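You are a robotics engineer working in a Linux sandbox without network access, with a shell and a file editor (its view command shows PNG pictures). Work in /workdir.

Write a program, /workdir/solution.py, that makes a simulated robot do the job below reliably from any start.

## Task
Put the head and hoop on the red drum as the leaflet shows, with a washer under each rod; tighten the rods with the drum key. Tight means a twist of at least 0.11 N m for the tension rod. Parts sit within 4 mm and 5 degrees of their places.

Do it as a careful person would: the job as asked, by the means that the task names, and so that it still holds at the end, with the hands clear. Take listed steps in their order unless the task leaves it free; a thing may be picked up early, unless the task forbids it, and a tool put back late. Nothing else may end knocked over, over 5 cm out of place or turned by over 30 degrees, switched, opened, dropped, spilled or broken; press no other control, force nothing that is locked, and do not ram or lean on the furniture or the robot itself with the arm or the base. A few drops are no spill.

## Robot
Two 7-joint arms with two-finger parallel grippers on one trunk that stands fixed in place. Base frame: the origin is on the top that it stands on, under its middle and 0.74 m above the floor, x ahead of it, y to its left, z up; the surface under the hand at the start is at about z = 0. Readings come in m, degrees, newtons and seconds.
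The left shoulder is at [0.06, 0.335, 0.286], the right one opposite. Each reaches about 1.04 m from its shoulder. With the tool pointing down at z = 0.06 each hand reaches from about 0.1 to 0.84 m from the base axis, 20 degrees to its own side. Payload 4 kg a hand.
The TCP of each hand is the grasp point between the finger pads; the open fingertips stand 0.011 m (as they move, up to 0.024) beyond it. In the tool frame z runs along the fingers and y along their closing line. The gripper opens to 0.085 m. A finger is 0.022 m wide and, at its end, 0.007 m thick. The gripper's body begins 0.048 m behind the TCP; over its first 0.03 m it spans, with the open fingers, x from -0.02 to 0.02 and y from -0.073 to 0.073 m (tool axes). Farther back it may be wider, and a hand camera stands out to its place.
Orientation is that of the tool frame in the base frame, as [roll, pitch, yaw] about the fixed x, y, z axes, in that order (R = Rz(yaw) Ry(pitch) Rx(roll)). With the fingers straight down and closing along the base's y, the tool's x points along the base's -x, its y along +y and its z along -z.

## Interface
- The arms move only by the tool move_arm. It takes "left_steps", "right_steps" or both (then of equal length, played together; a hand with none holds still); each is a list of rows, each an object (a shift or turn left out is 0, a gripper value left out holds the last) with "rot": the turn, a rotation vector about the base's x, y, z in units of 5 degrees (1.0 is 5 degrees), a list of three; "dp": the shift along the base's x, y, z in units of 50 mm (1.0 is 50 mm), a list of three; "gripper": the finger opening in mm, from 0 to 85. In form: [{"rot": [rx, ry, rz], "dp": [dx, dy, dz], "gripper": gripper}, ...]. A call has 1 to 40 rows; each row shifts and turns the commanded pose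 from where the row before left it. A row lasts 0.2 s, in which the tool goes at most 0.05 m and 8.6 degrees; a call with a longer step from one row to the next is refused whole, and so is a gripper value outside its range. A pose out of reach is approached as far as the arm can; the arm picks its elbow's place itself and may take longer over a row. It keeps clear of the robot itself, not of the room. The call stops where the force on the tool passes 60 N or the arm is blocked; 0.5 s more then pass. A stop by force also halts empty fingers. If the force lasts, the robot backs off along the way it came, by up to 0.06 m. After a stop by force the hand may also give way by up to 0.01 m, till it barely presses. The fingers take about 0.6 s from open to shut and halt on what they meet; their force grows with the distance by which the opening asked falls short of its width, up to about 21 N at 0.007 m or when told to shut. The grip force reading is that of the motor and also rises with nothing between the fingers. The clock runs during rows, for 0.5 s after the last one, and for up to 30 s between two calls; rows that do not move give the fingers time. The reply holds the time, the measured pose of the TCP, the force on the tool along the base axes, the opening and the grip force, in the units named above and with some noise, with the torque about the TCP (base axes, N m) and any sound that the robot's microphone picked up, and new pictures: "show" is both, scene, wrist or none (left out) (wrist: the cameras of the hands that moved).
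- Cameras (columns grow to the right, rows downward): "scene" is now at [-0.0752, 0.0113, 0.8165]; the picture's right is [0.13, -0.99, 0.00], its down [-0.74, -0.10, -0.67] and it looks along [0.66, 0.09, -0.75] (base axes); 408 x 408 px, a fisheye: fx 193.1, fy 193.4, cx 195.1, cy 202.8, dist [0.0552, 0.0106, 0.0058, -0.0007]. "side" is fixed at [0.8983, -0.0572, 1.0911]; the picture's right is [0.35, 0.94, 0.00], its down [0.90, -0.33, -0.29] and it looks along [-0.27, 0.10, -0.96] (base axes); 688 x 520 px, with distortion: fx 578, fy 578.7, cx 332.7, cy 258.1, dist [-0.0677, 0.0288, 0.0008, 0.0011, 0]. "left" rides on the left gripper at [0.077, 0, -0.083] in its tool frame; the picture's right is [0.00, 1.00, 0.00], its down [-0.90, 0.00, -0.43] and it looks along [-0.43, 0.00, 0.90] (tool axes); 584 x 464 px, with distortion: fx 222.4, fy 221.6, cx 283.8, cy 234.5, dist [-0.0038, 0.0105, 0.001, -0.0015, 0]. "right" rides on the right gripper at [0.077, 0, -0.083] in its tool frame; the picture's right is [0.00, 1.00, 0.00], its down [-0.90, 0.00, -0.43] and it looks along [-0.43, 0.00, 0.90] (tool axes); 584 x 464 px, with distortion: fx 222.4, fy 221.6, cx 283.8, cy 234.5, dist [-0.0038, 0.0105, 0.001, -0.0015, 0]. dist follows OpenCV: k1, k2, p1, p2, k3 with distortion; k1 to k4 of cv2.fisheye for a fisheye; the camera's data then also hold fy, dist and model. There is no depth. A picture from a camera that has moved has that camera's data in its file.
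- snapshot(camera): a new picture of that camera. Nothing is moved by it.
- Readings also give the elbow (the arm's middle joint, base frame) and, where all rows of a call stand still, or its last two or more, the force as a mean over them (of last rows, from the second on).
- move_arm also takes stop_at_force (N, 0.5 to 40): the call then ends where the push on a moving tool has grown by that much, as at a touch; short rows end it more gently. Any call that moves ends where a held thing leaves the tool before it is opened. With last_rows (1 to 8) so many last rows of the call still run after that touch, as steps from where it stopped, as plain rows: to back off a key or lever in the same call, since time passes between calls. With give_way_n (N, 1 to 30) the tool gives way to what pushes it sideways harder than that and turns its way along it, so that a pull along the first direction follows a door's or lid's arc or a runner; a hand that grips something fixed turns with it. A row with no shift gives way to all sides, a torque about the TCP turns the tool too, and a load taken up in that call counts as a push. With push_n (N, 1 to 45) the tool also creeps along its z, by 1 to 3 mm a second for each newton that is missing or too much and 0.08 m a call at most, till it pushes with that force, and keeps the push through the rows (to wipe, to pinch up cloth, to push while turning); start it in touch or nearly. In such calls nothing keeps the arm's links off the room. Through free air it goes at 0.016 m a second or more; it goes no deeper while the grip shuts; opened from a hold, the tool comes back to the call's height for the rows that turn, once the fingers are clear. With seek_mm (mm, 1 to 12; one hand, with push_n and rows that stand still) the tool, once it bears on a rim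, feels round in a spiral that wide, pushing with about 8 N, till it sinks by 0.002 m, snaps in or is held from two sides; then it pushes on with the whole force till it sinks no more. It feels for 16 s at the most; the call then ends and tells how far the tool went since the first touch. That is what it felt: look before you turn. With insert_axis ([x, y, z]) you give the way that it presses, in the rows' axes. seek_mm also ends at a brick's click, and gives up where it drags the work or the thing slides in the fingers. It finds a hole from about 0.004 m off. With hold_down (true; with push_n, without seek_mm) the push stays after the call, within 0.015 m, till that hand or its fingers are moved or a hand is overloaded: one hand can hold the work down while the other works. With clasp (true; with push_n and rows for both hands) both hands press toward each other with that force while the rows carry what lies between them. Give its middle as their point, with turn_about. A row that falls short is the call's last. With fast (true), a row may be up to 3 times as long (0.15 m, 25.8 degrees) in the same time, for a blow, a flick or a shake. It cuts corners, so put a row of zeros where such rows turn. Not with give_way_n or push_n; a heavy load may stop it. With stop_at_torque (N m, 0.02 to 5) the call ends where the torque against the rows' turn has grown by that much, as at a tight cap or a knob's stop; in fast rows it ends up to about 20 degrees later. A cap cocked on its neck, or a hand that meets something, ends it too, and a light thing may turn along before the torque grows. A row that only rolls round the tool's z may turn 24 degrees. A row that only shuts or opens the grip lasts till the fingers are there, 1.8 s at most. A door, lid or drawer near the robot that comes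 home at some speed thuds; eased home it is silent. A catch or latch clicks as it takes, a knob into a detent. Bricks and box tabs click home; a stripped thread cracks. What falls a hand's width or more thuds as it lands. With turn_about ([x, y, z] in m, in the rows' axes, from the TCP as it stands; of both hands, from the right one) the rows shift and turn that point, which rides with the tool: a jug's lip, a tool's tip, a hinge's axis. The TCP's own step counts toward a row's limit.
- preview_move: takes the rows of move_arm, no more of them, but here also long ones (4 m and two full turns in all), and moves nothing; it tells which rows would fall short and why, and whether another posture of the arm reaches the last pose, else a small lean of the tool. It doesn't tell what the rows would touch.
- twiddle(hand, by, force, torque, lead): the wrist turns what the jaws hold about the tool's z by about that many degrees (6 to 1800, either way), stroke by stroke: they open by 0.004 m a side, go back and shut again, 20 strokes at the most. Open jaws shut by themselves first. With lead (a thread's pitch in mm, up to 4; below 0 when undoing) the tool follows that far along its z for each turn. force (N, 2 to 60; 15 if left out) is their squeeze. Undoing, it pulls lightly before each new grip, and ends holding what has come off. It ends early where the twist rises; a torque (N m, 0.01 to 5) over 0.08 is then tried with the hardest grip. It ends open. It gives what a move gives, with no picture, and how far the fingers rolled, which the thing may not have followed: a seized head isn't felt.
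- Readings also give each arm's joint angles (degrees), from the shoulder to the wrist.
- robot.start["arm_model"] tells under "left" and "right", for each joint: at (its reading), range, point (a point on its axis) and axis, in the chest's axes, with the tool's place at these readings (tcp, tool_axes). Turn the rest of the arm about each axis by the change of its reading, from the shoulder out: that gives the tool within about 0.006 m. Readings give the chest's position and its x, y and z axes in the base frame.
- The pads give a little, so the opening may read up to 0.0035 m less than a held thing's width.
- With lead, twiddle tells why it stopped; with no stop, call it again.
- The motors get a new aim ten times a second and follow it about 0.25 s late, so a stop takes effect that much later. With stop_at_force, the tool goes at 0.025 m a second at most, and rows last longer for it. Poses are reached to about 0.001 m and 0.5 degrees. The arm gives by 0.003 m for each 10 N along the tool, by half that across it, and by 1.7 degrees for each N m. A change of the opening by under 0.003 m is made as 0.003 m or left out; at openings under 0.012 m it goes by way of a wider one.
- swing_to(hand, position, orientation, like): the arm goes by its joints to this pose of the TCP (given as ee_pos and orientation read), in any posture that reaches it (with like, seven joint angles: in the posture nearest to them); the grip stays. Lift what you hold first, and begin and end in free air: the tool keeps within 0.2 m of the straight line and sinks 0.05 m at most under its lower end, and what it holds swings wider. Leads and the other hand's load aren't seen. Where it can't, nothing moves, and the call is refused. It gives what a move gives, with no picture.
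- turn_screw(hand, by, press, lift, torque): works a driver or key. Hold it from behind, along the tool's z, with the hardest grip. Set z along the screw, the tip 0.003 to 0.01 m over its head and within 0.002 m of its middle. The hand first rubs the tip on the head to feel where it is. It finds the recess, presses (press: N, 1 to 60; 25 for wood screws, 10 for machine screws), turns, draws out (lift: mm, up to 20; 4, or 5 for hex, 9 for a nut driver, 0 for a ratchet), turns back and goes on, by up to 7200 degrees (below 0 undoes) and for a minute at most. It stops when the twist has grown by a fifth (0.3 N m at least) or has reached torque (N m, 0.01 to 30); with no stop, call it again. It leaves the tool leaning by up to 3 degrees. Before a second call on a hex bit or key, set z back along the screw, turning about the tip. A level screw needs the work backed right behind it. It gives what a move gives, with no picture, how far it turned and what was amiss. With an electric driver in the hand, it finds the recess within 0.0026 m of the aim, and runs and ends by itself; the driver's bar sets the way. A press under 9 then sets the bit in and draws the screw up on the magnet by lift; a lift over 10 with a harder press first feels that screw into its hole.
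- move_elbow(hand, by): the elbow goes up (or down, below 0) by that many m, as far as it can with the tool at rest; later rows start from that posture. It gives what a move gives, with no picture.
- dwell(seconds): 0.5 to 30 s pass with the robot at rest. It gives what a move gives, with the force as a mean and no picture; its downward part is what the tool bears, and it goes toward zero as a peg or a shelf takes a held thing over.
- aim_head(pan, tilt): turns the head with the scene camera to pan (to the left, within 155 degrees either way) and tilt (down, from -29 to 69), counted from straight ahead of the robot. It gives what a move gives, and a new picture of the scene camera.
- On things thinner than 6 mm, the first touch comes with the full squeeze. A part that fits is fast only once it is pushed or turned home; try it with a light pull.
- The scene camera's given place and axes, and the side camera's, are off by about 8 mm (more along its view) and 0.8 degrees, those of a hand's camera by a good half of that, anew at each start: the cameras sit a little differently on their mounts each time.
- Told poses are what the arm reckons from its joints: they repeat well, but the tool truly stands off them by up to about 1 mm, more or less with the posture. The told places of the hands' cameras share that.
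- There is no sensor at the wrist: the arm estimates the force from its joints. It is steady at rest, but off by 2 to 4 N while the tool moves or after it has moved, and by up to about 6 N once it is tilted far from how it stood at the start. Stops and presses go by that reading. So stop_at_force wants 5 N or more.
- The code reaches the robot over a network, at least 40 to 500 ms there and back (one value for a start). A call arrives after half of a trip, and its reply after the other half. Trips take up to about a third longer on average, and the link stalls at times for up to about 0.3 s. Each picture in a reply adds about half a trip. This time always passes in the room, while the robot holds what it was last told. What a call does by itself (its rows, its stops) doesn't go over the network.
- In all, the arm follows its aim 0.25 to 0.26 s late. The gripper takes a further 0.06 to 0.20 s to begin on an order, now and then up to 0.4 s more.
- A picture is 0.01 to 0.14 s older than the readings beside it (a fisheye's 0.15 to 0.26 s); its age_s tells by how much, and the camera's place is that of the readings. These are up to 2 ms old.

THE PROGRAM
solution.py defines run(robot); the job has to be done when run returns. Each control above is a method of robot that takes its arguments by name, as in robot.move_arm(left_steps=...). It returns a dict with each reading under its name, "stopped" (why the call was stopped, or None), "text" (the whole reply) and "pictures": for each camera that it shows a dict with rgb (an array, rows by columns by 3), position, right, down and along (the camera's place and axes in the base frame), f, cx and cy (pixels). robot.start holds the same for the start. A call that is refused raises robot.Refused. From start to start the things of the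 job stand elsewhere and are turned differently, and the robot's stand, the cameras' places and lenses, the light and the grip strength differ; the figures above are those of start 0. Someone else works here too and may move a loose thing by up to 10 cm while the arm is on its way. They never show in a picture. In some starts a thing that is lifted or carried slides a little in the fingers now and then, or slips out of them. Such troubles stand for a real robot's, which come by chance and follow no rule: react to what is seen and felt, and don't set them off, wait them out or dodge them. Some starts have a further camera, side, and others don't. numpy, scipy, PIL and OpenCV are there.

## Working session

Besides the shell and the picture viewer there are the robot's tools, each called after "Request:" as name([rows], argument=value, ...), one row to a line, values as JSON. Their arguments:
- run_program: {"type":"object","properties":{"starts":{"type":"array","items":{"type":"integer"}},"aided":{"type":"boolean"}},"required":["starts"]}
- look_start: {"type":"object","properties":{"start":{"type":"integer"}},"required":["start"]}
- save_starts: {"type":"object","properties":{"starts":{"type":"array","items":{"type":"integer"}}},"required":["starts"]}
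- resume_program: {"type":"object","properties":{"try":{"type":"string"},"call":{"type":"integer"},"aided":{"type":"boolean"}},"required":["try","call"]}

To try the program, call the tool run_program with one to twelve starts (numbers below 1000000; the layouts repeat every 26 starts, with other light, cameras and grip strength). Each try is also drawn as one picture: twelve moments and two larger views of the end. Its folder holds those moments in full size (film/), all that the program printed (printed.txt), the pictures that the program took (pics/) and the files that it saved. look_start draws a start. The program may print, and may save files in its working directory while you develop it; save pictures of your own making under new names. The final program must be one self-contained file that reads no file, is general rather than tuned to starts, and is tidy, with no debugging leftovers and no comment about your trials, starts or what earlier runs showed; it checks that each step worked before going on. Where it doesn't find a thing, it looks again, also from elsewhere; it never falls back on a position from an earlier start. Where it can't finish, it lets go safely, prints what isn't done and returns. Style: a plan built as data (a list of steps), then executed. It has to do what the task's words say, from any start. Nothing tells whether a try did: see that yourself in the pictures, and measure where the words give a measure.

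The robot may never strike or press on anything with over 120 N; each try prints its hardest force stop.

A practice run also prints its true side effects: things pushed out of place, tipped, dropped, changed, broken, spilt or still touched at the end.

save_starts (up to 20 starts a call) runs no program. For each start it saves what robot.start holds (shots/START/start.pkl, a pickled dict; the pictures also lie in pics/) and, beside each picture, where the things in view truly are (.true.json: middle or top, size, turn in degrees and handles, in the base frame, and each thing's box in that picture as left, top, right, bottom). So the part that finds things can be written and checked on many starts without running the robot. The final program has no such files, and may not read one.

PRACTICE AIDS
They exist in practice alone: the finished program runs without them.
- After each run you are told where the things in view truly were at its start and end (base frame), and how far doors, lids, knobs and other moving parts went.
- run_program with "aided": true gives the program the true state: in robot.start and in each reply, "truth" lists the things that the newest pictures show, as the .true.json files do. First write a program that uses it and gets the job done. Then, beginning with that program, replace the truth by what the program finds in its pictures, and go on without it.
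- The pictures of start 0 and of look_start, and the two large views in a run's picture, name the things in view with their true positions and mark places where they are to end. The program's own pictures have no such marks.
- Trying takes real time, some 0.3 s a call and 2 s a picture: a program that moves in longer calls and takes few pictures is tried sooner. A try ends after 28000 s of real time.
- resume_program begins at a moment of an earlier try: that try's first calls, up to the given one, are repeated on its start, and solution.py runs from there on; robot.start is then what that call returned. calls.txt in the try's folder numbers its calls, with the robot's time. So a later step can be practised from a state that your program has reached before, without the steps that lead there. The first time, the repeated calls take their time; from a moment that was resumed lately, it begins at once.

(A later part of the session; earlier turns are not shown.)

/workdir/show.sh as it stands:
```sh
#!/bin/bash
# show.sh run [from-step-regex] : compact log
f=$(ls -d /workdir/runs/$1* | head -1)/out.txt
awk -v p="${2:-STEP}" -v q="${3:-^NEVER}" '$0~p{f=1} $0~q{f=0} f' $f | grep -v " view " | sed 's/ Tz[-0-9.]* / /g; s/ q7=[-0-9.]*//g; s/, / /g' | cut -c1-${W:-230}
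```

```bash
cd /workdir; ./show.sh 021 "STEP 4" "STEP 5" | tail -n +5; ./show.sh 021 "STEP 5" "STEP 7" | grep -v "^  #"; ./show.sh 021 "STEP 7"
```

```text
   = find_ring [560.6 -294.7 77.2]
  #37 t=82.0 9 l [444.5 -241.5 73.0] [-179.7 -15.2 -25.1] F[1.3 -1.0 0.8] w40.5 r [675.2 -350.2 72.2] [180.0 -15.1 155.0] F[2.6 -1.6 2.0] w40.5 
  #38 t=83.4 3 l [450.5 -244.7 73.5] [-179.8 -15.1 -25.1] F[0.6 -0.4 -0.5] w40.5 r [669.4 -348.2 72.9] [179.9 -15.0 155.0] F[2.6 -2.8 1.3] w40.9 
  #39 t=84.8 dwell l [450.5 -244.6 73.6] [-179.8 -15.1 -25.1] F[0.2 -0.2 -0.9] w40.5 r [669.4 -348.0 72.8] [179.9 -15.0 155.0] F[2.6 -3.3 1.8] w40.9 
  #40 t=85.8 1 l [450.4 -245.2 73.3] [-179.7 -14.9 -25.0] F[-2.1 2.2 0.7] w40.9 r [668.9 -348.2 73.3] [180.0 -14.8 154.9] F[4.7 -3.9 1.8] w40.9 
  #41 t=87.3 dwell l [450.4 -245.2 73.3] [-179.7 -14.9 -25.0] F[-2.1 2.2 0.7] w40.9 r [669.1 -348.0 73.3] [180.0 -14.8 154.9] F[4.5 -4.0 1.8] w40.9 
  #42 t=88.3 1 l [450.5 -245.1 73.3] [-179.7 -14.9 -25.0] F[-3.3 2.6 1.2] w40.9 r [668.6 -348.5 73.3] [179.9 -14.6 154.9] F[5.6 -4.5 2.1] w40.9 
  #43 t=89.7 dwell l [450.5 -245.1 73.2] [-179.7 -14.9 -25.0] F[-3.3 2.4 1.3] w40.9 r [668.6 -348.7 73.5] [179.9 -14.6 154.9] F[5.5 -4.2 1.9] w40.9 
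  #44 t=90.8 1 l [450.5 -245.4 72.6] [-179.6 -14.8 -25.0] F[-4.5 3.0 1.7] w40.9 r [668.6 -348.9 74.7] [179.9 -14.4 154.8] F[7.3 -5.2 1.8] w40.9 
  #45 t=92.1 dwell l [450.5 -245.4 72.5] [-179.6 -14.8 -25.0] F[-4.5 3.0 1.8] w40.9 r [668.5 -349.0 74.9] [179.9 -14.4 154.8] F[7.4 -5.2 1.6] w40.9 
  #46 t=93.6 3 l [448.9 -245.8 72.8] [-179.5 -14.5 -24.9] F[-7.7 4.9 2.9] w41.2 r [668.1 -347.0 74.1] [180.0 -14.8 155.2] F[11.2 -8.1 2.7] w40.9 
  #47 t=95.0 dwell l [448.9 -245.8 72.9] [-179.5 -14.5 -24.9] F[-7.9 5.0 2.8] w41.2 r [668.1 -346.9 74.0] [180.0 -14.8 155.2] F[11.0 -8.2 2.6] w40.9 
  #48 t=98.0 11 l [447.5 -245.0 131.2] [-179.6 -14.1 -24.9] F[-7.7 6.2 -0.9] w40.9 r [666.8 -345.7 133.6] [180.0 -14.9 155.3] F[12.8 -9.7 0.6] w40.9 
   where [557.1 -295.3 119.7]
   TRUE shell [0.515 -0.062 0.05] y-4.0 t0; head [0.558 -0.294 0.128] y90.0 t1; hoop [0.538 0.319 0.015] y178.0 t0;
  #50 t=100.1 dwell l [447.5 -245.0 131.3] [-179.6 -14.1 -24.9] F[-7.8 6.2 -0.9] w40.9 r [666.8 -345.7 133.5] [180.0 -14.9 155.3] F[12.7 -9.6 0.5] w40.9 
  #51 t=105.6 23 l [426.0 17.5 134.3] [180.0 -14.1 -39.6] F[-5.2 5.5 0.5] w40.9 r [609.7 -139.8 133.9] [-180.0 -15.1 139.8] F[9.6 -9.6 -1.1] w41.2 
   where [517.8 -61.0 121.4]
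   TRUE shell [0.515 -0.062 0.05] y-4.0 t0; head [0.519 -0.06 0.13] y74.0 t0; hoop [0.538 0.319 0.015] y178.0 t0;
  #53 t=107.5 dwell l [426.0 17.5 134.3] [180.0 -14.1 -39.6] F[-5.2 5.4 0.5] w40.9 r [609.6 -139.8 133.8] [-180.0 -15.2 139.8] F[9.3 -9.6 -1.2] w41.2 
  #54 t=109.6 6 l [423.6 16.6 121.5] [180.0 -14.2 -39.5] F[-4.2 7.0 -0.1] w40.9 r [606.8 -140.8 121.8] [-180.0 -15.2 139.8] F[7.7 -8.0 1.3] w40.9 
   where [515.2 -62.0 109.0]
   TRUE shell [0.515 -0.062 0.05] y-4.0 t0; head [0.516 -0.061 0.118] y74.0 t0; hoop [0.538 0.319 0.015] y178.0 t0;
  #56 t=111.5 dwell l [423.6 16.6 121.4] [180.0 -14.2 -39.5] F[-4.2 6.9 -0.1] w40.9 r [606.8 -140.8 121.9] [-180.0 -15.1 139.8] F[7.4 -8.1 1.2] w40.9 
  #57 t=115.4 15 l [423.0 16.4 98.0] [-179.9 -14.2 -39.6] F[-7.1 6.0 2.9] w40.9 r [606.6 -140.9 98.1] [-180.0 -15.2 139.8] F[6.8 -8.3 3.4] w40.9 
   where [514.8 -62.1 85.4]
   TRUE shell [0.515 -0.062 0.05] y-4.0 t0; head [0.516 -0.061 0.094] y74.0 t1; hoop [0.538 0.319 0.015] y178.0 t0;
  #59 t=117.7 4 l [419.1 18.6 99.6] [179.9 -15.0 -40.0] F[2.1 -0.8 -0.1] w40.5 r [610.5 -141.4 96.9] [180.0 -15.5 140.0] F[0.0 -1.4 0.5] w40.9 
  #60 t=119.4 4 l [418.6 18.8 144.8] [179.9 -15.0 -39.9] F[2.3 -0.4 -1.8] w40.5 r [610.6 -141.6 141.2] [180.0 -15.5 140.0] F[1.2 -1.2 0.0] w40.5 
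  #61 t=120.7 dwell l [418.5 18.8 144.3] [179.9 -15.0 -40.0] F[2.1 -0.3 -1.6] w40.5 r [610.5 -141.8 141.0] [180.0 -15.5 140.0] F[1.1 -1.3 0.1] w40.5 
   = find_ring [515.6 -60.7 101.3]
   TRUE shell [0.515 -0.062 0.05] y-4.0 t0; head [0.515 -0.061 0.093] y75.0 t0; hoop [0.538 0.319 0.015] y178.0 t0;
STEP 5 measure_left_camera
   = solve_mount ([6.7 -5.7 -2.7 0.5 1.4 5.3] [516.4 -59.9 101.5])
   TRUE shell [0.515 -0.062 0.05] y-4.0 t0; head [0.515 -0.061 0.093] y75.0 t0; hoop [0.538 0.319 0.015] y178.0 t0;
STEP 6 locate_hoop
   = find_hoop [539.8 320.3 0.0]
   = find_hoop [538.8 320.9 0.0]
   = find_turn (43.31 0.4795)
   TRUE shell [0.515 -0.062 0.05] y-4.0 t0; head [0.515 -0.061 0.093] y75.0 t0; hoop [0.538 0.319 0.015] y178.0 t0;
STEP 7 fit_hoop_on
   = choose_clasp (100 -1.811)
  #91 t=181.4 17 l [515.8 447.1 68.1] [-179.9 -15.1 -80.0] F[1.2 -2.2 1.0] w40.5 
  #92 t=187.4 25 r [560.8 194.0 68.1] [179.9 -15.0 99.9] F[3.7 -0.6 -1.3] w40.5 
   = fit_hoop (Spot([538.7 320.0 1.5],43.31,[0.37 -0.0]) 0.6153)
  #95 t=190.6 6 l [516.1 446.4 40.6] [-179.9 -15.2 -79.9] F[2.3 -1.7 2.0] w40.5 r [560.1 192.6 40.8] [179.9 -14.9 100.0] F[0.8 -1.8 0.6] w40.5 
  #96 t=192.1 3 l [516.9 440.4 41.2] [-179.9 -15.0 -80.0] F[1.5 0.9 -0.2] w40.5 r [559.6 198.8 41.1] [179.9 -14.8 99.9] F[0.3 -5.5 0.6] w40.9 
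  #97 t=193.5 dwell l [516.8 440.3 41.2] [-179.8 -15.0 -80.0] F[1.4 1.6 -0.1] w40.5 r [559.5 198.9 41.0] [179.8 -14.8 99.8] F[0.7 -5.6 0.1] w40.9 
  #98 t=194.6 1 l [516.8 439.9 41.1] [-179.9 -14.9 -80.0] F[0.1 3.3 0.0] w40.9 r [560.7 199.1 41.0] [179.8 -14.7 99.7] F[1.1 -7.0 0.4] w40.9 
  #99 t=196.1 dwell l [516.8 439.9 41.1] [-179.9 -14.9 -80.0] F[0.0 3.2 0.0] w40.9 r [560.7 199.1 41.0] [179.8 -14.7 99.7] F[1.1 -6.7 0.3] w40.9 
  #100 t=197.1 1 l [517.0 439.6 40.9] [-179.9 -14.8 -80.0] F[0.1 4.9 0.1] w40.9 r [561.3 199.2 40.8] [179.8 -14.6 99.8] F[0.8 -8.1 1.1] w40.9 
  #101 t=198.4 dwell l [517.0 439.5 41.0] [-179.9 -14.8 -80.0] F[0.1 4.8 0.0] w40.9 r [561.4 199.2 40.8] [179.8 -14.6 99.8] F[0.8 -8.0 1.1] w40.9 
  #102 t=199.5 1 l [517.0 439.5 41.0] [-179.9 -14.8 -80.0] F[0.1 4.8 -0.1] w40.9 r [561.3 199.3 40.8] [179.8 -14.6 99.8] F[1.1 -8.1 1.2] w40.9 
  #103 t=200.8 dwell l [517.0 439.5 41.0] [-179.9 -14.8 -80.0] F[0.0 4.8 0.0] w40.9 r [561.3 199.3 40.8] [179.8 -14.6 99.8] F[1.0 -8.3 1.0] w40.9 
  #104 t=202.3 3 l [516.9 440.9 41.0] [-180.0 -14.6 -80.0] F[-0.9 7.9 0.6] w40.9 r [561.7 200.7 40.5] [-180.0 -14.5 99.8] F[3.6 -13.8 1.3] w41.2 
  #105 t=203.7 dwell l [516.9 440.9 41.0] [-180.0 -14.5 -80.0] F[-0.7 7.8 0.1] w40.9 r [561.7 200.7 40.5] [-180.0 -14.5 99.8] F[3.6 -13.7 1.3] w41.2 
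  #106 t=208.2 18 l [516.0 441.3 158.4] [-180.0 -14.5 -80.0] F[-0.9 8.6 -2.8] w40.9 r [560.7 201.4 156.1] [-179.8 -14.7 99.8] F[3.4 -11.5 -2.8] w41.2 
   where [538.3 321.4 116.2]
   TRUE shell [0.515 -0.062 0.05] y-4.0 t0; head [0.515 -0.061 0.093] y75.0 t0; hoop [0.538 0.321 0.131] y179.0 t0;
  #108 t=210.2 dwell l [516.0 441.3 158.4] [-180.0 -14.5 -80.0] F[-0.8 8.7 -2.8] w40.9 r [560.7 201.4 155.9] [-179.8 -14.7 99.8] F[3.5 -11.6 -3.0] w41.2 
  #109 t=218.3 36 l [496.7 59.7 156.7] [179.8 -14.4 -82.0] F[0.8 9.0 -0.1] w40.9 r [532.3 -181.7 158.0] [-179.7 -14.8 98.0] F[2.0 -10.1 1.2] w40.9 
   where [514.4 -61.0 116.3]
   TRUE shell [0.515 -0.062 0.05] y-4.0 t0; head [0.515 -0.061 0.093] y75.0 t0; hoop [0.514 -0.062 0.131] y177.0 t1;
  #111 t=220.1 dwell l [496.7 59.7 156.6] [179.8 -14.4 -82.0] F[0.7 9.0 -0.1] w40.9 r [532.3 -181.6 158.0] [-179.7 -14.8 98.0] F[2.0 -10.3 1.1] w40.9 
   = find_ring [516.8 -59.4 101.9]
   = fit_hoop (Spot([516.2 -60.5 118.0],0.00,[-1.48 1.01]) 0.6987)
   = find_ring [515.6 -60.8 101.2]
   = fit_hoop (Spot([513.9 -62.4 117.5],0.00,[0.19 -0.04]) 0.7746)
   = hoop_over_ring Spot([514.2 -63.3 117.7],0.00,[-0.65 0.49])
  #114 t=223.5 6 l [497.8 59.8 146.8] [-179.6 -13.5 -82.2] F[0.5 7.9 -0.1] w40.9 r [533.2 -181.1 145.9] [179.6 -15.5 98.1] F[3.4 -11.1 -0.1] w40.9 
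   where [515.5 -60.4 105.3]
   TRUE shell [0.515 -0.062 0.05] y-4.0 t0; head [0.515 -0.061 0.093] y75.0 t0; hoop [0.515 -0.061 0.12] y177.0 t1;
   = find_ring [516.6 -59.5 101.8]
   = fit_hoop (Spot([516.8 -59.6 106.6],0.00,[-0.31 -0.32]) 0.7132)
   = find_ring [515.5 -60.7 101.2]
   = fit_hoop (Spot([515.4 -61.5 106.3],0.00,[0.38 -0.77]) 0.7765)
   = hoop_over_ring Spot([515.3 -62.4 106.4],0.00,[0.03 -0.54])
  #118 t=227.3 5 l [497.7 60.6 147.5] [179.9 -13.7 -82.1] F[0.4 7.3 0.2] w40.9 r [532.9 -180.8 145.8] [-180.0 -15.5 98.0] F[3.8 -10.3 0.5] w40.9 
   where [515.2 -59.9 105.6]
   TRUE shell [0.515 -0.062 0.05] y-4.0 t0; head [0.515 -0.061 0.093] y75.0 t0; hoop [0.515 -0.061 0.121] y177.0 t0;
   = find_ring [516.6 -59.4 102.0]
   = fit_hoop (Spot([516.7 -59.3 107.2],0.00,[-0.2 0.82]) 0.7053)
   = find_ring [515.5 -61.0 101.3]
   = fit_hoop (Spot([515.1 -61.4 106.5],0.00,[0.39 0.19]) 0.7605)
   = hoop_over_ring Spot([515.1 -62.1 106.7],0.00,[0.1 0.5])
  #122 t=231.1 5 l [498.5 60.8 146.7] [-179.6 -13.7 -82.3] F[0.1 7.3 -0.4] w40.9 r [533.4 -180.4 145.7] [179.8 -15.4 98.0] F[4.0 -10.5 1.0] w40.9 
   where [516.0 -59.6 105.2]
   TRUE shell [0.515 -0.062 0.05] y-4.0 t0; head [0.515 -0.061 0.093] y75.0 t0; hoop [0.515 -0.061 0.12] y177.0 t0;
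   = find_ring [516.6 -59.1 101.9]
   = fit_hoop (Spot([516.5 -58.7 106.3],0.00,[-0.5 -0.35]) 0.7134)
   = find_ring [515.5 -60.8 101.4]
   = fit_hoop (Spot([515.5 -61.1 105.8],0.00,[0.17 -0.5]) 0.7712)
   = hoop_over_ring Spot([515.2 -61.9 105.9],0.00,[-0.16 -0.43])
  #126 t=234.8 5 l [498.3 61.0 147.5] [179.8 -13.8 -82.2] F[1.1 7.5 -2.1] w40.9 r [533.2 -180.2 145.6] [-179.8 -15.5 97.9] F[3.5 -10.6 1.5] w40.9 
   where [515.7 -59.4 105.5]
   TRUE shell [0.515 -0.062 0.05] y-4.0 t0; head [0.515 -0.061 0.093] y75.0 t0; hoop [0.515 -0.06 0.121] y177.0 t0;
   = find_ring [516.7 -59.3 101.8]
   = fit_hoop (Spot([516.4 -58.4 107.1],0.00,[-0.26 0.17]) 0.7115)
   = find_ring [515.4 -60.8 101.2]
   = fit_hoop (Spot([515.1 -60.8 106.7],0.00,[1.11 0.05]) 0.7764)
   = hoop_over_ring Spot([515.0 -61.5 106.9],0.00,[0.43 0.11])
  #130 t=238.5 5 l [498.5 60.5 146.6] [179.9 -13.8 -82.1] F[1.9 7.9 -1.4] w40.9 r [533.8 -180.5 146.3] [-179.9 -15.3 98.0] F[2.7 -10.4 1.5] w40.9 
   where [516.1 -59.8 105.4]
   TRUE shell [0.515 -0.062 0.05] y-4.0 t0; head [0.515 -0.061 0.093] y75.0 t0; hoop [0.515 -0.061 0.121] y177.0 t0;
   = find_ring [516.4 -59.3 101.8]
   = fit_hoop (Spot([516.5 -59.0 107.1],0.00,[-0.76 0.13]) 0.7148)
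   = find_ring [515.5 -60.9 101.3]
   = fit_hoop (Spot([515.6 -61.3 106.6],0.00,[0.54 -0.04]) 0.7648)
   = hoop_over_ring Spot([515.4 -62.1 106.8],0.00,[-0.11 0.04])
  #134 t=244.4 15 l [498.2 61.0 124.1] [179.9 -14.1 -82.0] F[0.1 6.9 1.0] w40.9 r [533.7 -180.3 124.5] [-180.0 -15.3 98.0] F[0.2 -9.4 -0.2] w40.9 
   where [515.9 -59.5 83.3]
   TRUE shell [0.515 -0.062 0.05] y-4.0 t0; head [0.515 -0.061 0.093] y75.0 t0; hoop [0.515 -0.061 0.099] y177.0 t0;
  #136 t=246.6 4 l [498.3 65.2 126.8] [-179.9 -14.9 -82.1] F[1.1 -1.5 0.6] w40.5 r [533.6 -185.0 125.4] [180.0 -15.7 98.2] F[0.1 -0.6 0.0] w40.9 
  #137 t=248.3 4 l [497.9 66.1 172.0] [-179.9 -14.9 -82.1] F[1.8 -2.3 1.1] w40.5 r [533.4 -185.7 170.7] [180.0 -15.7 98.2] F[1.2 -1.1 -0.5] w40.9 
  #138 t=249.7 dwell l [497.8 66.0 171.5] [-179.9 -14.9 -82.2] F[1.9 -2.2 1.3] w40.5 r [533.4 -185.7 170.4] [180.0 -15.7 98.2] F[1.1 -1.1 -0.6] w40.9 
   = find_ring [516.6 -59.5 101.9]
   = fit_hoop (Spot([517.7 -61.4 85.1],41.50,[0.86 2.01]) 0.6547)
   = find_ring [515.6 -60.9 101.3]
   = fit_hoop (Spot([514.7 -60.3 85.8],41.50,[3.43 -0.25]) 0.6307)
   = hoop_over_ring Spot([515.3 -62.6 85.4],41.50,[2.15 0.88])
   TRUE shell [0.515 -0.062 0.05] y-4.0 t0; head [0.515 -0.061 0.093] y75.0 t0; hoop [0.515 -0.06 0.098] y177.0 t0;
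```

```bash
cd /workdir; ls; ls src dev; wc -l src/*; cat mk.sh show.sh; cat src/a_base.py src/b_view.py
```

```text
M019.pkl
bundle.py
cal0.npy
cal1.py
cal2.py
crop.py
dev
dv.py
mk.sh
mont.py
pics
prof.py
runs
shots
show.sh
solution.py
src
start0
t1.py
t2.py
t3.py
t4.py
t5.py
truth.py
v
vis.py
dev:
e1.py
e10.py
e11.py
e12.py
e13.py
e14.py
e2.py
e3.py
e4.py
e5.py
e6.py
e7.py
e8.py
e9.py
harness.py
kin.py
lib0.py
s1.py
s2.py

src:
a_base.py
b_view.py
c_rig.py
d_find.py
e_job.py
f_clasp.py
  137 src/a_base.py
  155 src/b_view.py
  192 src/c_rig.py
  154 src/d_find.py
  125 src/e_job.py
  183 src/f_clasp.py
  946 total
#!/bin/bash
# mk.sh [dev files...] : build solution.py
cd /workdir; cat src/*.py "$@" > solution.py; python3 -c "import ast;ast.parse(open('/workdir/solution.py').read())"
#!/bin/bash
# show.sh run [from-step-regex] : compact log
f=$(ls -d /workdir/runs/$1* | head -1)/out.txt
awk -v p="${2:-STEP}" -v q="${3:-^NEVER}" '$0~p{f=1} $0~q{f=0} f' $f | grep -v " view " | sed 's/ Tz[-0-9.]* / /g; s/ q7=[-0-9.]*//g; s/, / /g' | cut -c1-${W:-230}
"""Assemble the red drum: head, hoop, four washers, four rods, then tighten with the key.

Lengths are in metres and angles in degrees, in the robot's base frame. Everything is
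found with the two hand cameras, by fitting outlines of the parts to the pictures.
"""
from dataclasses import dataclass, field

import cv2
import numpy as np
from scipy.ndimage import gaussian_filter1d
from scipy.optimize import least_squares, minimize
from scipy.spatial.transform import Rotation

UP = np.array([0.0, 0.0, 1.0])

# The robot.
CAMERA_AT, CAMERA_PITCH = np.array([0.077, 0.0, -0.083]), 25.5
FINGER_HALF, WIDE_OPEN = 0.011, 0.085
WRIST, REACH = 0.309, 0.729
CRUISE = 0.21

# Shapes of the parts. A (radius, height) pair is a circular edge, measured from the part's foot.
SHELL_RIM = ((0.1000, 0.0965), (0.0918, 0.0965))
SHELL_RADIUS, SHELL_TOP = 0.100, 0.100
LUG_CIRCLE, LUG_TOP, LUG_RADIUS, LUG_MOUTH = 0.122, 0.063, 0.0082, 0.0038
HEAD_RING, HEAD_TALL, HEAD_RADIUS = 0.0327, 0.0175, 0.1085
HEAD_ON_STAND, HEAD_SEAT, HOOP_SEAT = 0.060, 0.084, 0.083
HOOP_LIP = (0.1092, 0.0283)
HOOP_INNER_TOP, HOOP_INNER_FOOT = (0.1040, 0.0262), (0.1040, 0.0080)
EAR_TOP, EAR_HOLE, EAR_ROUND = 0.0110, 0.0050, 0.0100
LEAFLET_FACE = np.array([(0.0, -0.21, 0.0), (0.0, 0.21, 0.0), (-0.135, 0.21, 0.265), (-0.135, -0.21, 0.265)])
RACK_TOP, RACK_HALF, RACK_ENDS, RACK_PITCH, KEY_SLOT = 0.030, 0.018, (-0.02, 0.34), 0.038, 0.315
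WASHER_RADIUS, WASHER_TALL, WASHER_BORE, SLEEVE = 0.0072, 0.008, 0.0030, 0.003
ROD_LONG, ROD_HEAD, ROD_SQUARE, ROD_COLLAR = 0.060, 0.012, 0.0054, 0.0055
KEY_TALL, KEY_WING, KEY_THICK = 0.040, 0.046, 0.0055


class Trouble(Exception):
    """A step did not come out as it should."""


# ---------------------------------------------------------------- geometry

def heading(angle):
    """Level unit vector(s) at this angle from the base's x."""
    a = np.radians(angle)
    return np.stack([np.cos(a), np.sin(a), np.zeros_like(a)], -1)


def bearing(vector):
    return float(np.degrees(np.arctan2(vector[1], vector[0])))


def wrap(angle, period=360.0):
    return (angle + period / 2) % period - period / 2


def norm(vector):
    return float(np.linalg.norm(vector))


def level(point, z=0.0):
    return np.array([point[0], point[1], z])


def turn(rotvec):
    return Rotation.from_rotvec(rotvec, degrees=True).as_matrix()


def rotvec(matrix):
    return Rotation.from_matrix(matrix).as_rotvec(degrees=True)


def tool_axes(camera_side, lean=0.0, toward=0.0):
    """Fingers down, the camera on the side `camera_side`, the wrist leaning `toward` a heading."""
    return turn(lean * heading(toward + 90)) @ turn(camera_side * UP) @ np.diag([1.0, -1.0, -1.0])


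def side_and_lean(axes):
    """The camera's side and the lean (a level rotation vector) of tool axes."""
    across = np.cross(-UP, axes[:, 2])
    lean = across / max(norm(across), 1e-9) * np.degrees(np.arctan2(norm(across), -axes[2, 2]))
    return bearing(turn(-lean) @ axes[:, 0]), lean


@dataclass
class Pose:
    """Place and axes of a tool."""
    at: np.ndarray
    axes: np.ndarray

    @property
    def side(self):
        return side_and_lean(self.axes)[0]

    def shifted(self, shift):
        return Pose(self.at + shift, self.axes)

    def turned(self, angle, about):
        spin = turn(angle * UP)
        return Pose(about + spin @ (self.at - about), spin @ self.axes)

    def point(self, in_tool):
        return self.at + np.asarray(in_tool) @ self.axes.T


def pose_with(in_tool, at, axes):
    """The pose that brings a point of the tool to a place."""
    return Pose(np.asarray(at, float) - axes @ in_tool, axes)


def viewpoint(eye, side, pitch=0.0):
    """The camera at `eye`, looking down, or by `pitch` back toward its fingers."""
    return pose_with(CAMERA_AT, eye, tool_axes(side, pitch - CAMERA_PITCH, side))


def fingertip(opening):
    """How far the fingertips stand beyond the TCP at this opening."""
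    return 0.011 + 0.95 * (np.sqrt(0.05715 ** 2 - (opening / 2 - 0.0049) ** 2) - 0.043)


# An outline is an array of rows (x, y, z, tx, ty, tz): points on edges, with their tangents.

def arc(radius, z, count=90, start=0.0, end=360.0, centre=(0.0, 0.0)):
    angles = start + (end - start) * (np.arange(count) + 0.5) / count
    return np.hstack([level(centre, z) + radius * heading(angles), heading(angles + 90)])


def segment(a, b, count=8):
    a, b = np.array(a, float), np.array(b, float)
    points = a + np.outer((np.arange(count) + 0.5) / count, b - a)
    return np.hstack([points, np.tile((b - a) / norm(b - a), (count, 1))])


def placed(outline, origin, yaw=0.0, tilt=(0.0, 0.0)):
    axes = turn([tilt[0], tilt[1], 0.0]) @ turn(yaw * UP)
    return np.hstack([outline[:, :3] @ axes.T + origin, outline[:, 3:] @ axes.T])


# ---------------------------------------------------------------- pictures

def sample(image, pixels):
    flat = pixels.reshape(-1, 2).astype(np.float32)
    padded = np.resize(flat, (-(-len(flat) // 512), 512, 2))
    values = cv2.remap(image, padded, None, cv2.INTER_LINEAR, borderMode=cv2.BORDER_REPLICATE)
    return values.reshape(-1, *image.shape[2:])[:len(flat)].reshape(pixels.shape[:-1] + image.shape[2:])


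class View:
    """A hand camera's picture with the place it was taken from."""

    def __init__(self, picture, pose, opening, mount):
        self.picture, self.pose, self.opening = picture, pose, opening
        self.rgb = picture["rgb"].astype(np.float32)
        self.log = np.log(self.rgb + 15)
        told = np.array([picture["right"], picture["down"], picture["along"]], float).T
        self.told = np.array(picture["position"], float), Rotation.from_matrix(told).as_matrix()
        self.tensors = {}
        self.remount(mount)
        self.open_sight = self.outside_gripper()

    def remount(self, mount):
        """Correct the told camera pose by a shift and a turn (rad) in the camera's axes."""
        place, axes = self.told
        self.eye = place + axes @ mount[:3]
        self.frame = axes @ Rotation.from_rotvec(mount[3:]).as_matrix()

    def project(self, points):
        c = (points - self.eye) @ self.frame
        depth = np.maximum(c[..., 2], 1e-3)
        x, y = np.clip(c[..., 0] / depth, -3, 3), np.clip(c[..., 1] / depth, -3, 3)
        k1, k2, p1, p2, k3 = self.picture["dist"]
        r2 = x * x + y * y
        flat = np.minimum(r2, 3.2)
        gain = 1 + flat * (k1 + flat * (k2 + flat * k3))
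        u = x * gain + 2 * p1 * x * y + p2 * (r2 + 2 * x * x)
        v = y * gain + p1 * (r2 + 2 * y * y) + 2 * p2 * x * y
        p = self.picture
        return np.stack([p["f"] * u + p["cx"], p["fy"] * v + p["cy"]], -1)

    def outside_gripper(self):
        """Mask of the pixels that the hand's own gripper leaves free."""
        half, tip = self.opening / 2, fingertip(self.opening)
        finger = [(0.0125, half - 0.001, tip + 0.001), (0.0125, half + 0.009, tip + 0.001),
                  (0.0135, half - 0.001, tip - 0.04), (0.0135, half + 0.014, tip - 0.03)]
        links = [(0.02, half, tip - 0.04), (0.015, half + 0.022, tip - 0.036), (0.012, half / 2 + 0.044, -0.03),
                 (0.012, half / 2 + 0.044, -0.065), (0.02, 0.011, -0.056), (0.02, 0.03, -0.07)]
        palm = [(0.019, 0.0, -0.05), (0.019, 0.03, -0.05), (0.035, 0.0, -0.078), (0.035, 0.03, -0.078)]
        mask = np.zeros(self.rgb.shape[:2], np.uint8)
        mask[4:-4, 4:-4] = 1
        for corners in (finger, links, palm):
            for side in (1, -1):
                body = np.array([(x * s, y * side, z) for x, y, z in corners for s in (1, -1)])
                pixels = self.project(self.pose.point(body)).astype(np.int32)
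                cv2.fillConvexPoly(mask, cv2.convexHull(pixels), 0)
        return cv2.erode(mask, np.ones((3, 3), np.uint8)).astype(np.float32)

    def sees(self, points):
        return sample(self.open_sight, self.project(points)) > 0.99

    def trace(self, outline):
        """Pixels of an outline and its unit normals in the picture."""
        pixels = self.project(outline[..., :3])
        along = self.project(outline[..., :3] + 2e-4 * outline[..., 3:]) - pixels
        along /= np.linalg.norm(along, axis=-1, keepdims=True) + 1e-12
        return pixels, np.stack([along[..., 1], -along[..., 0]], -1)

    def tensor(self, blur):
        """Colour structure tensor, scaled so that faint and strong edges count nearly alike."""
        if blur not in self.tensors:
            smooth = cv2.GaussianBlur(self.log, (0, 0), blur)
            gx, gy = (cv2.Scharr(smooth, -1, *d) * (blur + 0.7) / 32 for d in ((1, 0), (0, 1)))
            parts = np.dstack([(gx * gx).sum(2), (gx * gy).sum(2), (gy * gy).sum(2)])
            size = np.sqrt(parts[..., 0] + parts[..., 2])
            floor = 0.04 + 0.6 * cv2.dilate(size, np.ones((3, 3), np.uint8))
            self.tensors[blur] = parts / ((size + 1e-4) * floor)[..., None] * self.open_sight[..., None]
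        return self.tensors[blur]

    def edges(self, outline, blur=0.7):
        """For each outline point, about 1 on an edge that runs its way, and 0 on average elsewhere."""
        pixels, n = self.trace(outline)
        t = sample(self.tensor(blur), pixels)
        across = t[..., 0] * n[..., 0] ** 2 + 2 * t[..., 1] * n[..., 0] * n[..., 1] + t[..., 2] * n[..., 1] ** 2
        whole = t[..., 0] + t[..., 2]
        return across * (across / (whole + 1e-6)) ** 2 - 0.31 * whole

    def colours(self, points):
        return sample(self.rgb, self.project(points))

    def dark_line(self, outline, reach):
        """Where a thin dark line crosses the outline's normals, within `reach` pixels."""
        pixels, normals = self.trace(outline)
        steps = np.arange(-reach, reach + 0.01, 0.25)
        across = sample(self.log.mean(2), pixels[:, None] + normals[:, None] * steps[:, None])
        ridge = gaussian_filter1d(across, 3.5, axis=1, order=2, mode="nearest")
        rows, best = np.arange(len(ridge)), ridge[:, 2:-2].argmax(1) + 2
        a, b, c = (ridge[rows, best + k] for k in (-1, 0, 1))
        offset = steps[best] + 0.125 * (a - c) / np.minimum(a - 2 * b + c, -1e-9)
        good = self.sees(outline[:, :3]) & (abs(offset) < reach - 0.6) & (b > 8e-4)
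        return pixels + normals * offset[:, None], normals, good


def agreement(views, outline_in, blur=0.7):
    """Mean edge response of `outline_in(view)` over the points that the views see."""
    total, count = 0.0, 0
    for view in views:
        outline = outline_in(view)
        total += view.edges(outline, blur).sum()
        count += view.sees(outline[:, :3]).sum()
    return total / max(count, 1)


def fit(views, model, guess, steps, blurs=(1.5, 0.7)):
    """Move `guess` so that the outlines `model(values, view)` lie on edges; also give the match."""
    values, steps = np.array(guess, float), np.array(steps, float)
    for blur in blurs:
        def cost(change):
            moved = values + change * steps
            return -sum(view.edges(model(moved, view), blur).sum() for view in views)
        simplex = np.vstack([np.zeros(len(values)), np.eye(len(values)) * blur])
        found = minimize(cost, simplex[0], method="Nelder-Mead",
                         options={"initial_simplex": simplex, "xatol": 0.03, "fatol": 0.02, "maxfev": 500})
        values = values + found.x * steps
    return values, agreement(views, lambda view: model(values, view))


def grid(centre, reach, step, z=0.0):
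    """Level grid of points within `reach` (one value, or one each for x and y) of a centre."""
    rx, ry = np.broadcast_to(reach, 2)
    xs, ys = (np.arange(-round(r / step), round(r / step) + 1) * step for r in (rx, ry))
    return level(centre, z) + np.stack(np.meshgrid(xs, ys, [0.0], indexing="ij"), -1).reshape(-1, 3)


def search(views, outline, origins, blur, count=1):
    """The origins, well apart and best first, at which an outline meets the most edges."""
    shifts = np.hstack([origins, np.zeros_like(origins)])
    scores = np.concatenate([sum(view.edges(outline + part[:, None], blur).sum(1) for view in views)
                             for part in np.array_split(shifts, -(-len(shifts) // 500))])
    best = []
    for _ in range(count):
        best.append(origins[scores.argmax()])
        scores[np.linalg.norm(origins - best[-1], axis=1) < 0.012] = -np.inf
    return best


def unhidden(outline, view, centre, discs):
    """The outline without the points that level discs (radius, z) around `centre` hide from a view."""
    points, keep = outline[:, :3], np.ones(len(outline), bool)
    for radius, z in discs:
        crossing = points + (view.eye - points) * ((z - points[:, 2]) / (view.eye[2] - points[:, 2]))[:, None]
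        keep &= (points[:, 2] > z - 0.0005) | (np.linalg.norm(crossing[:, :2] - centre[:2], axis=1) > radius)
    return outline[keep]
```

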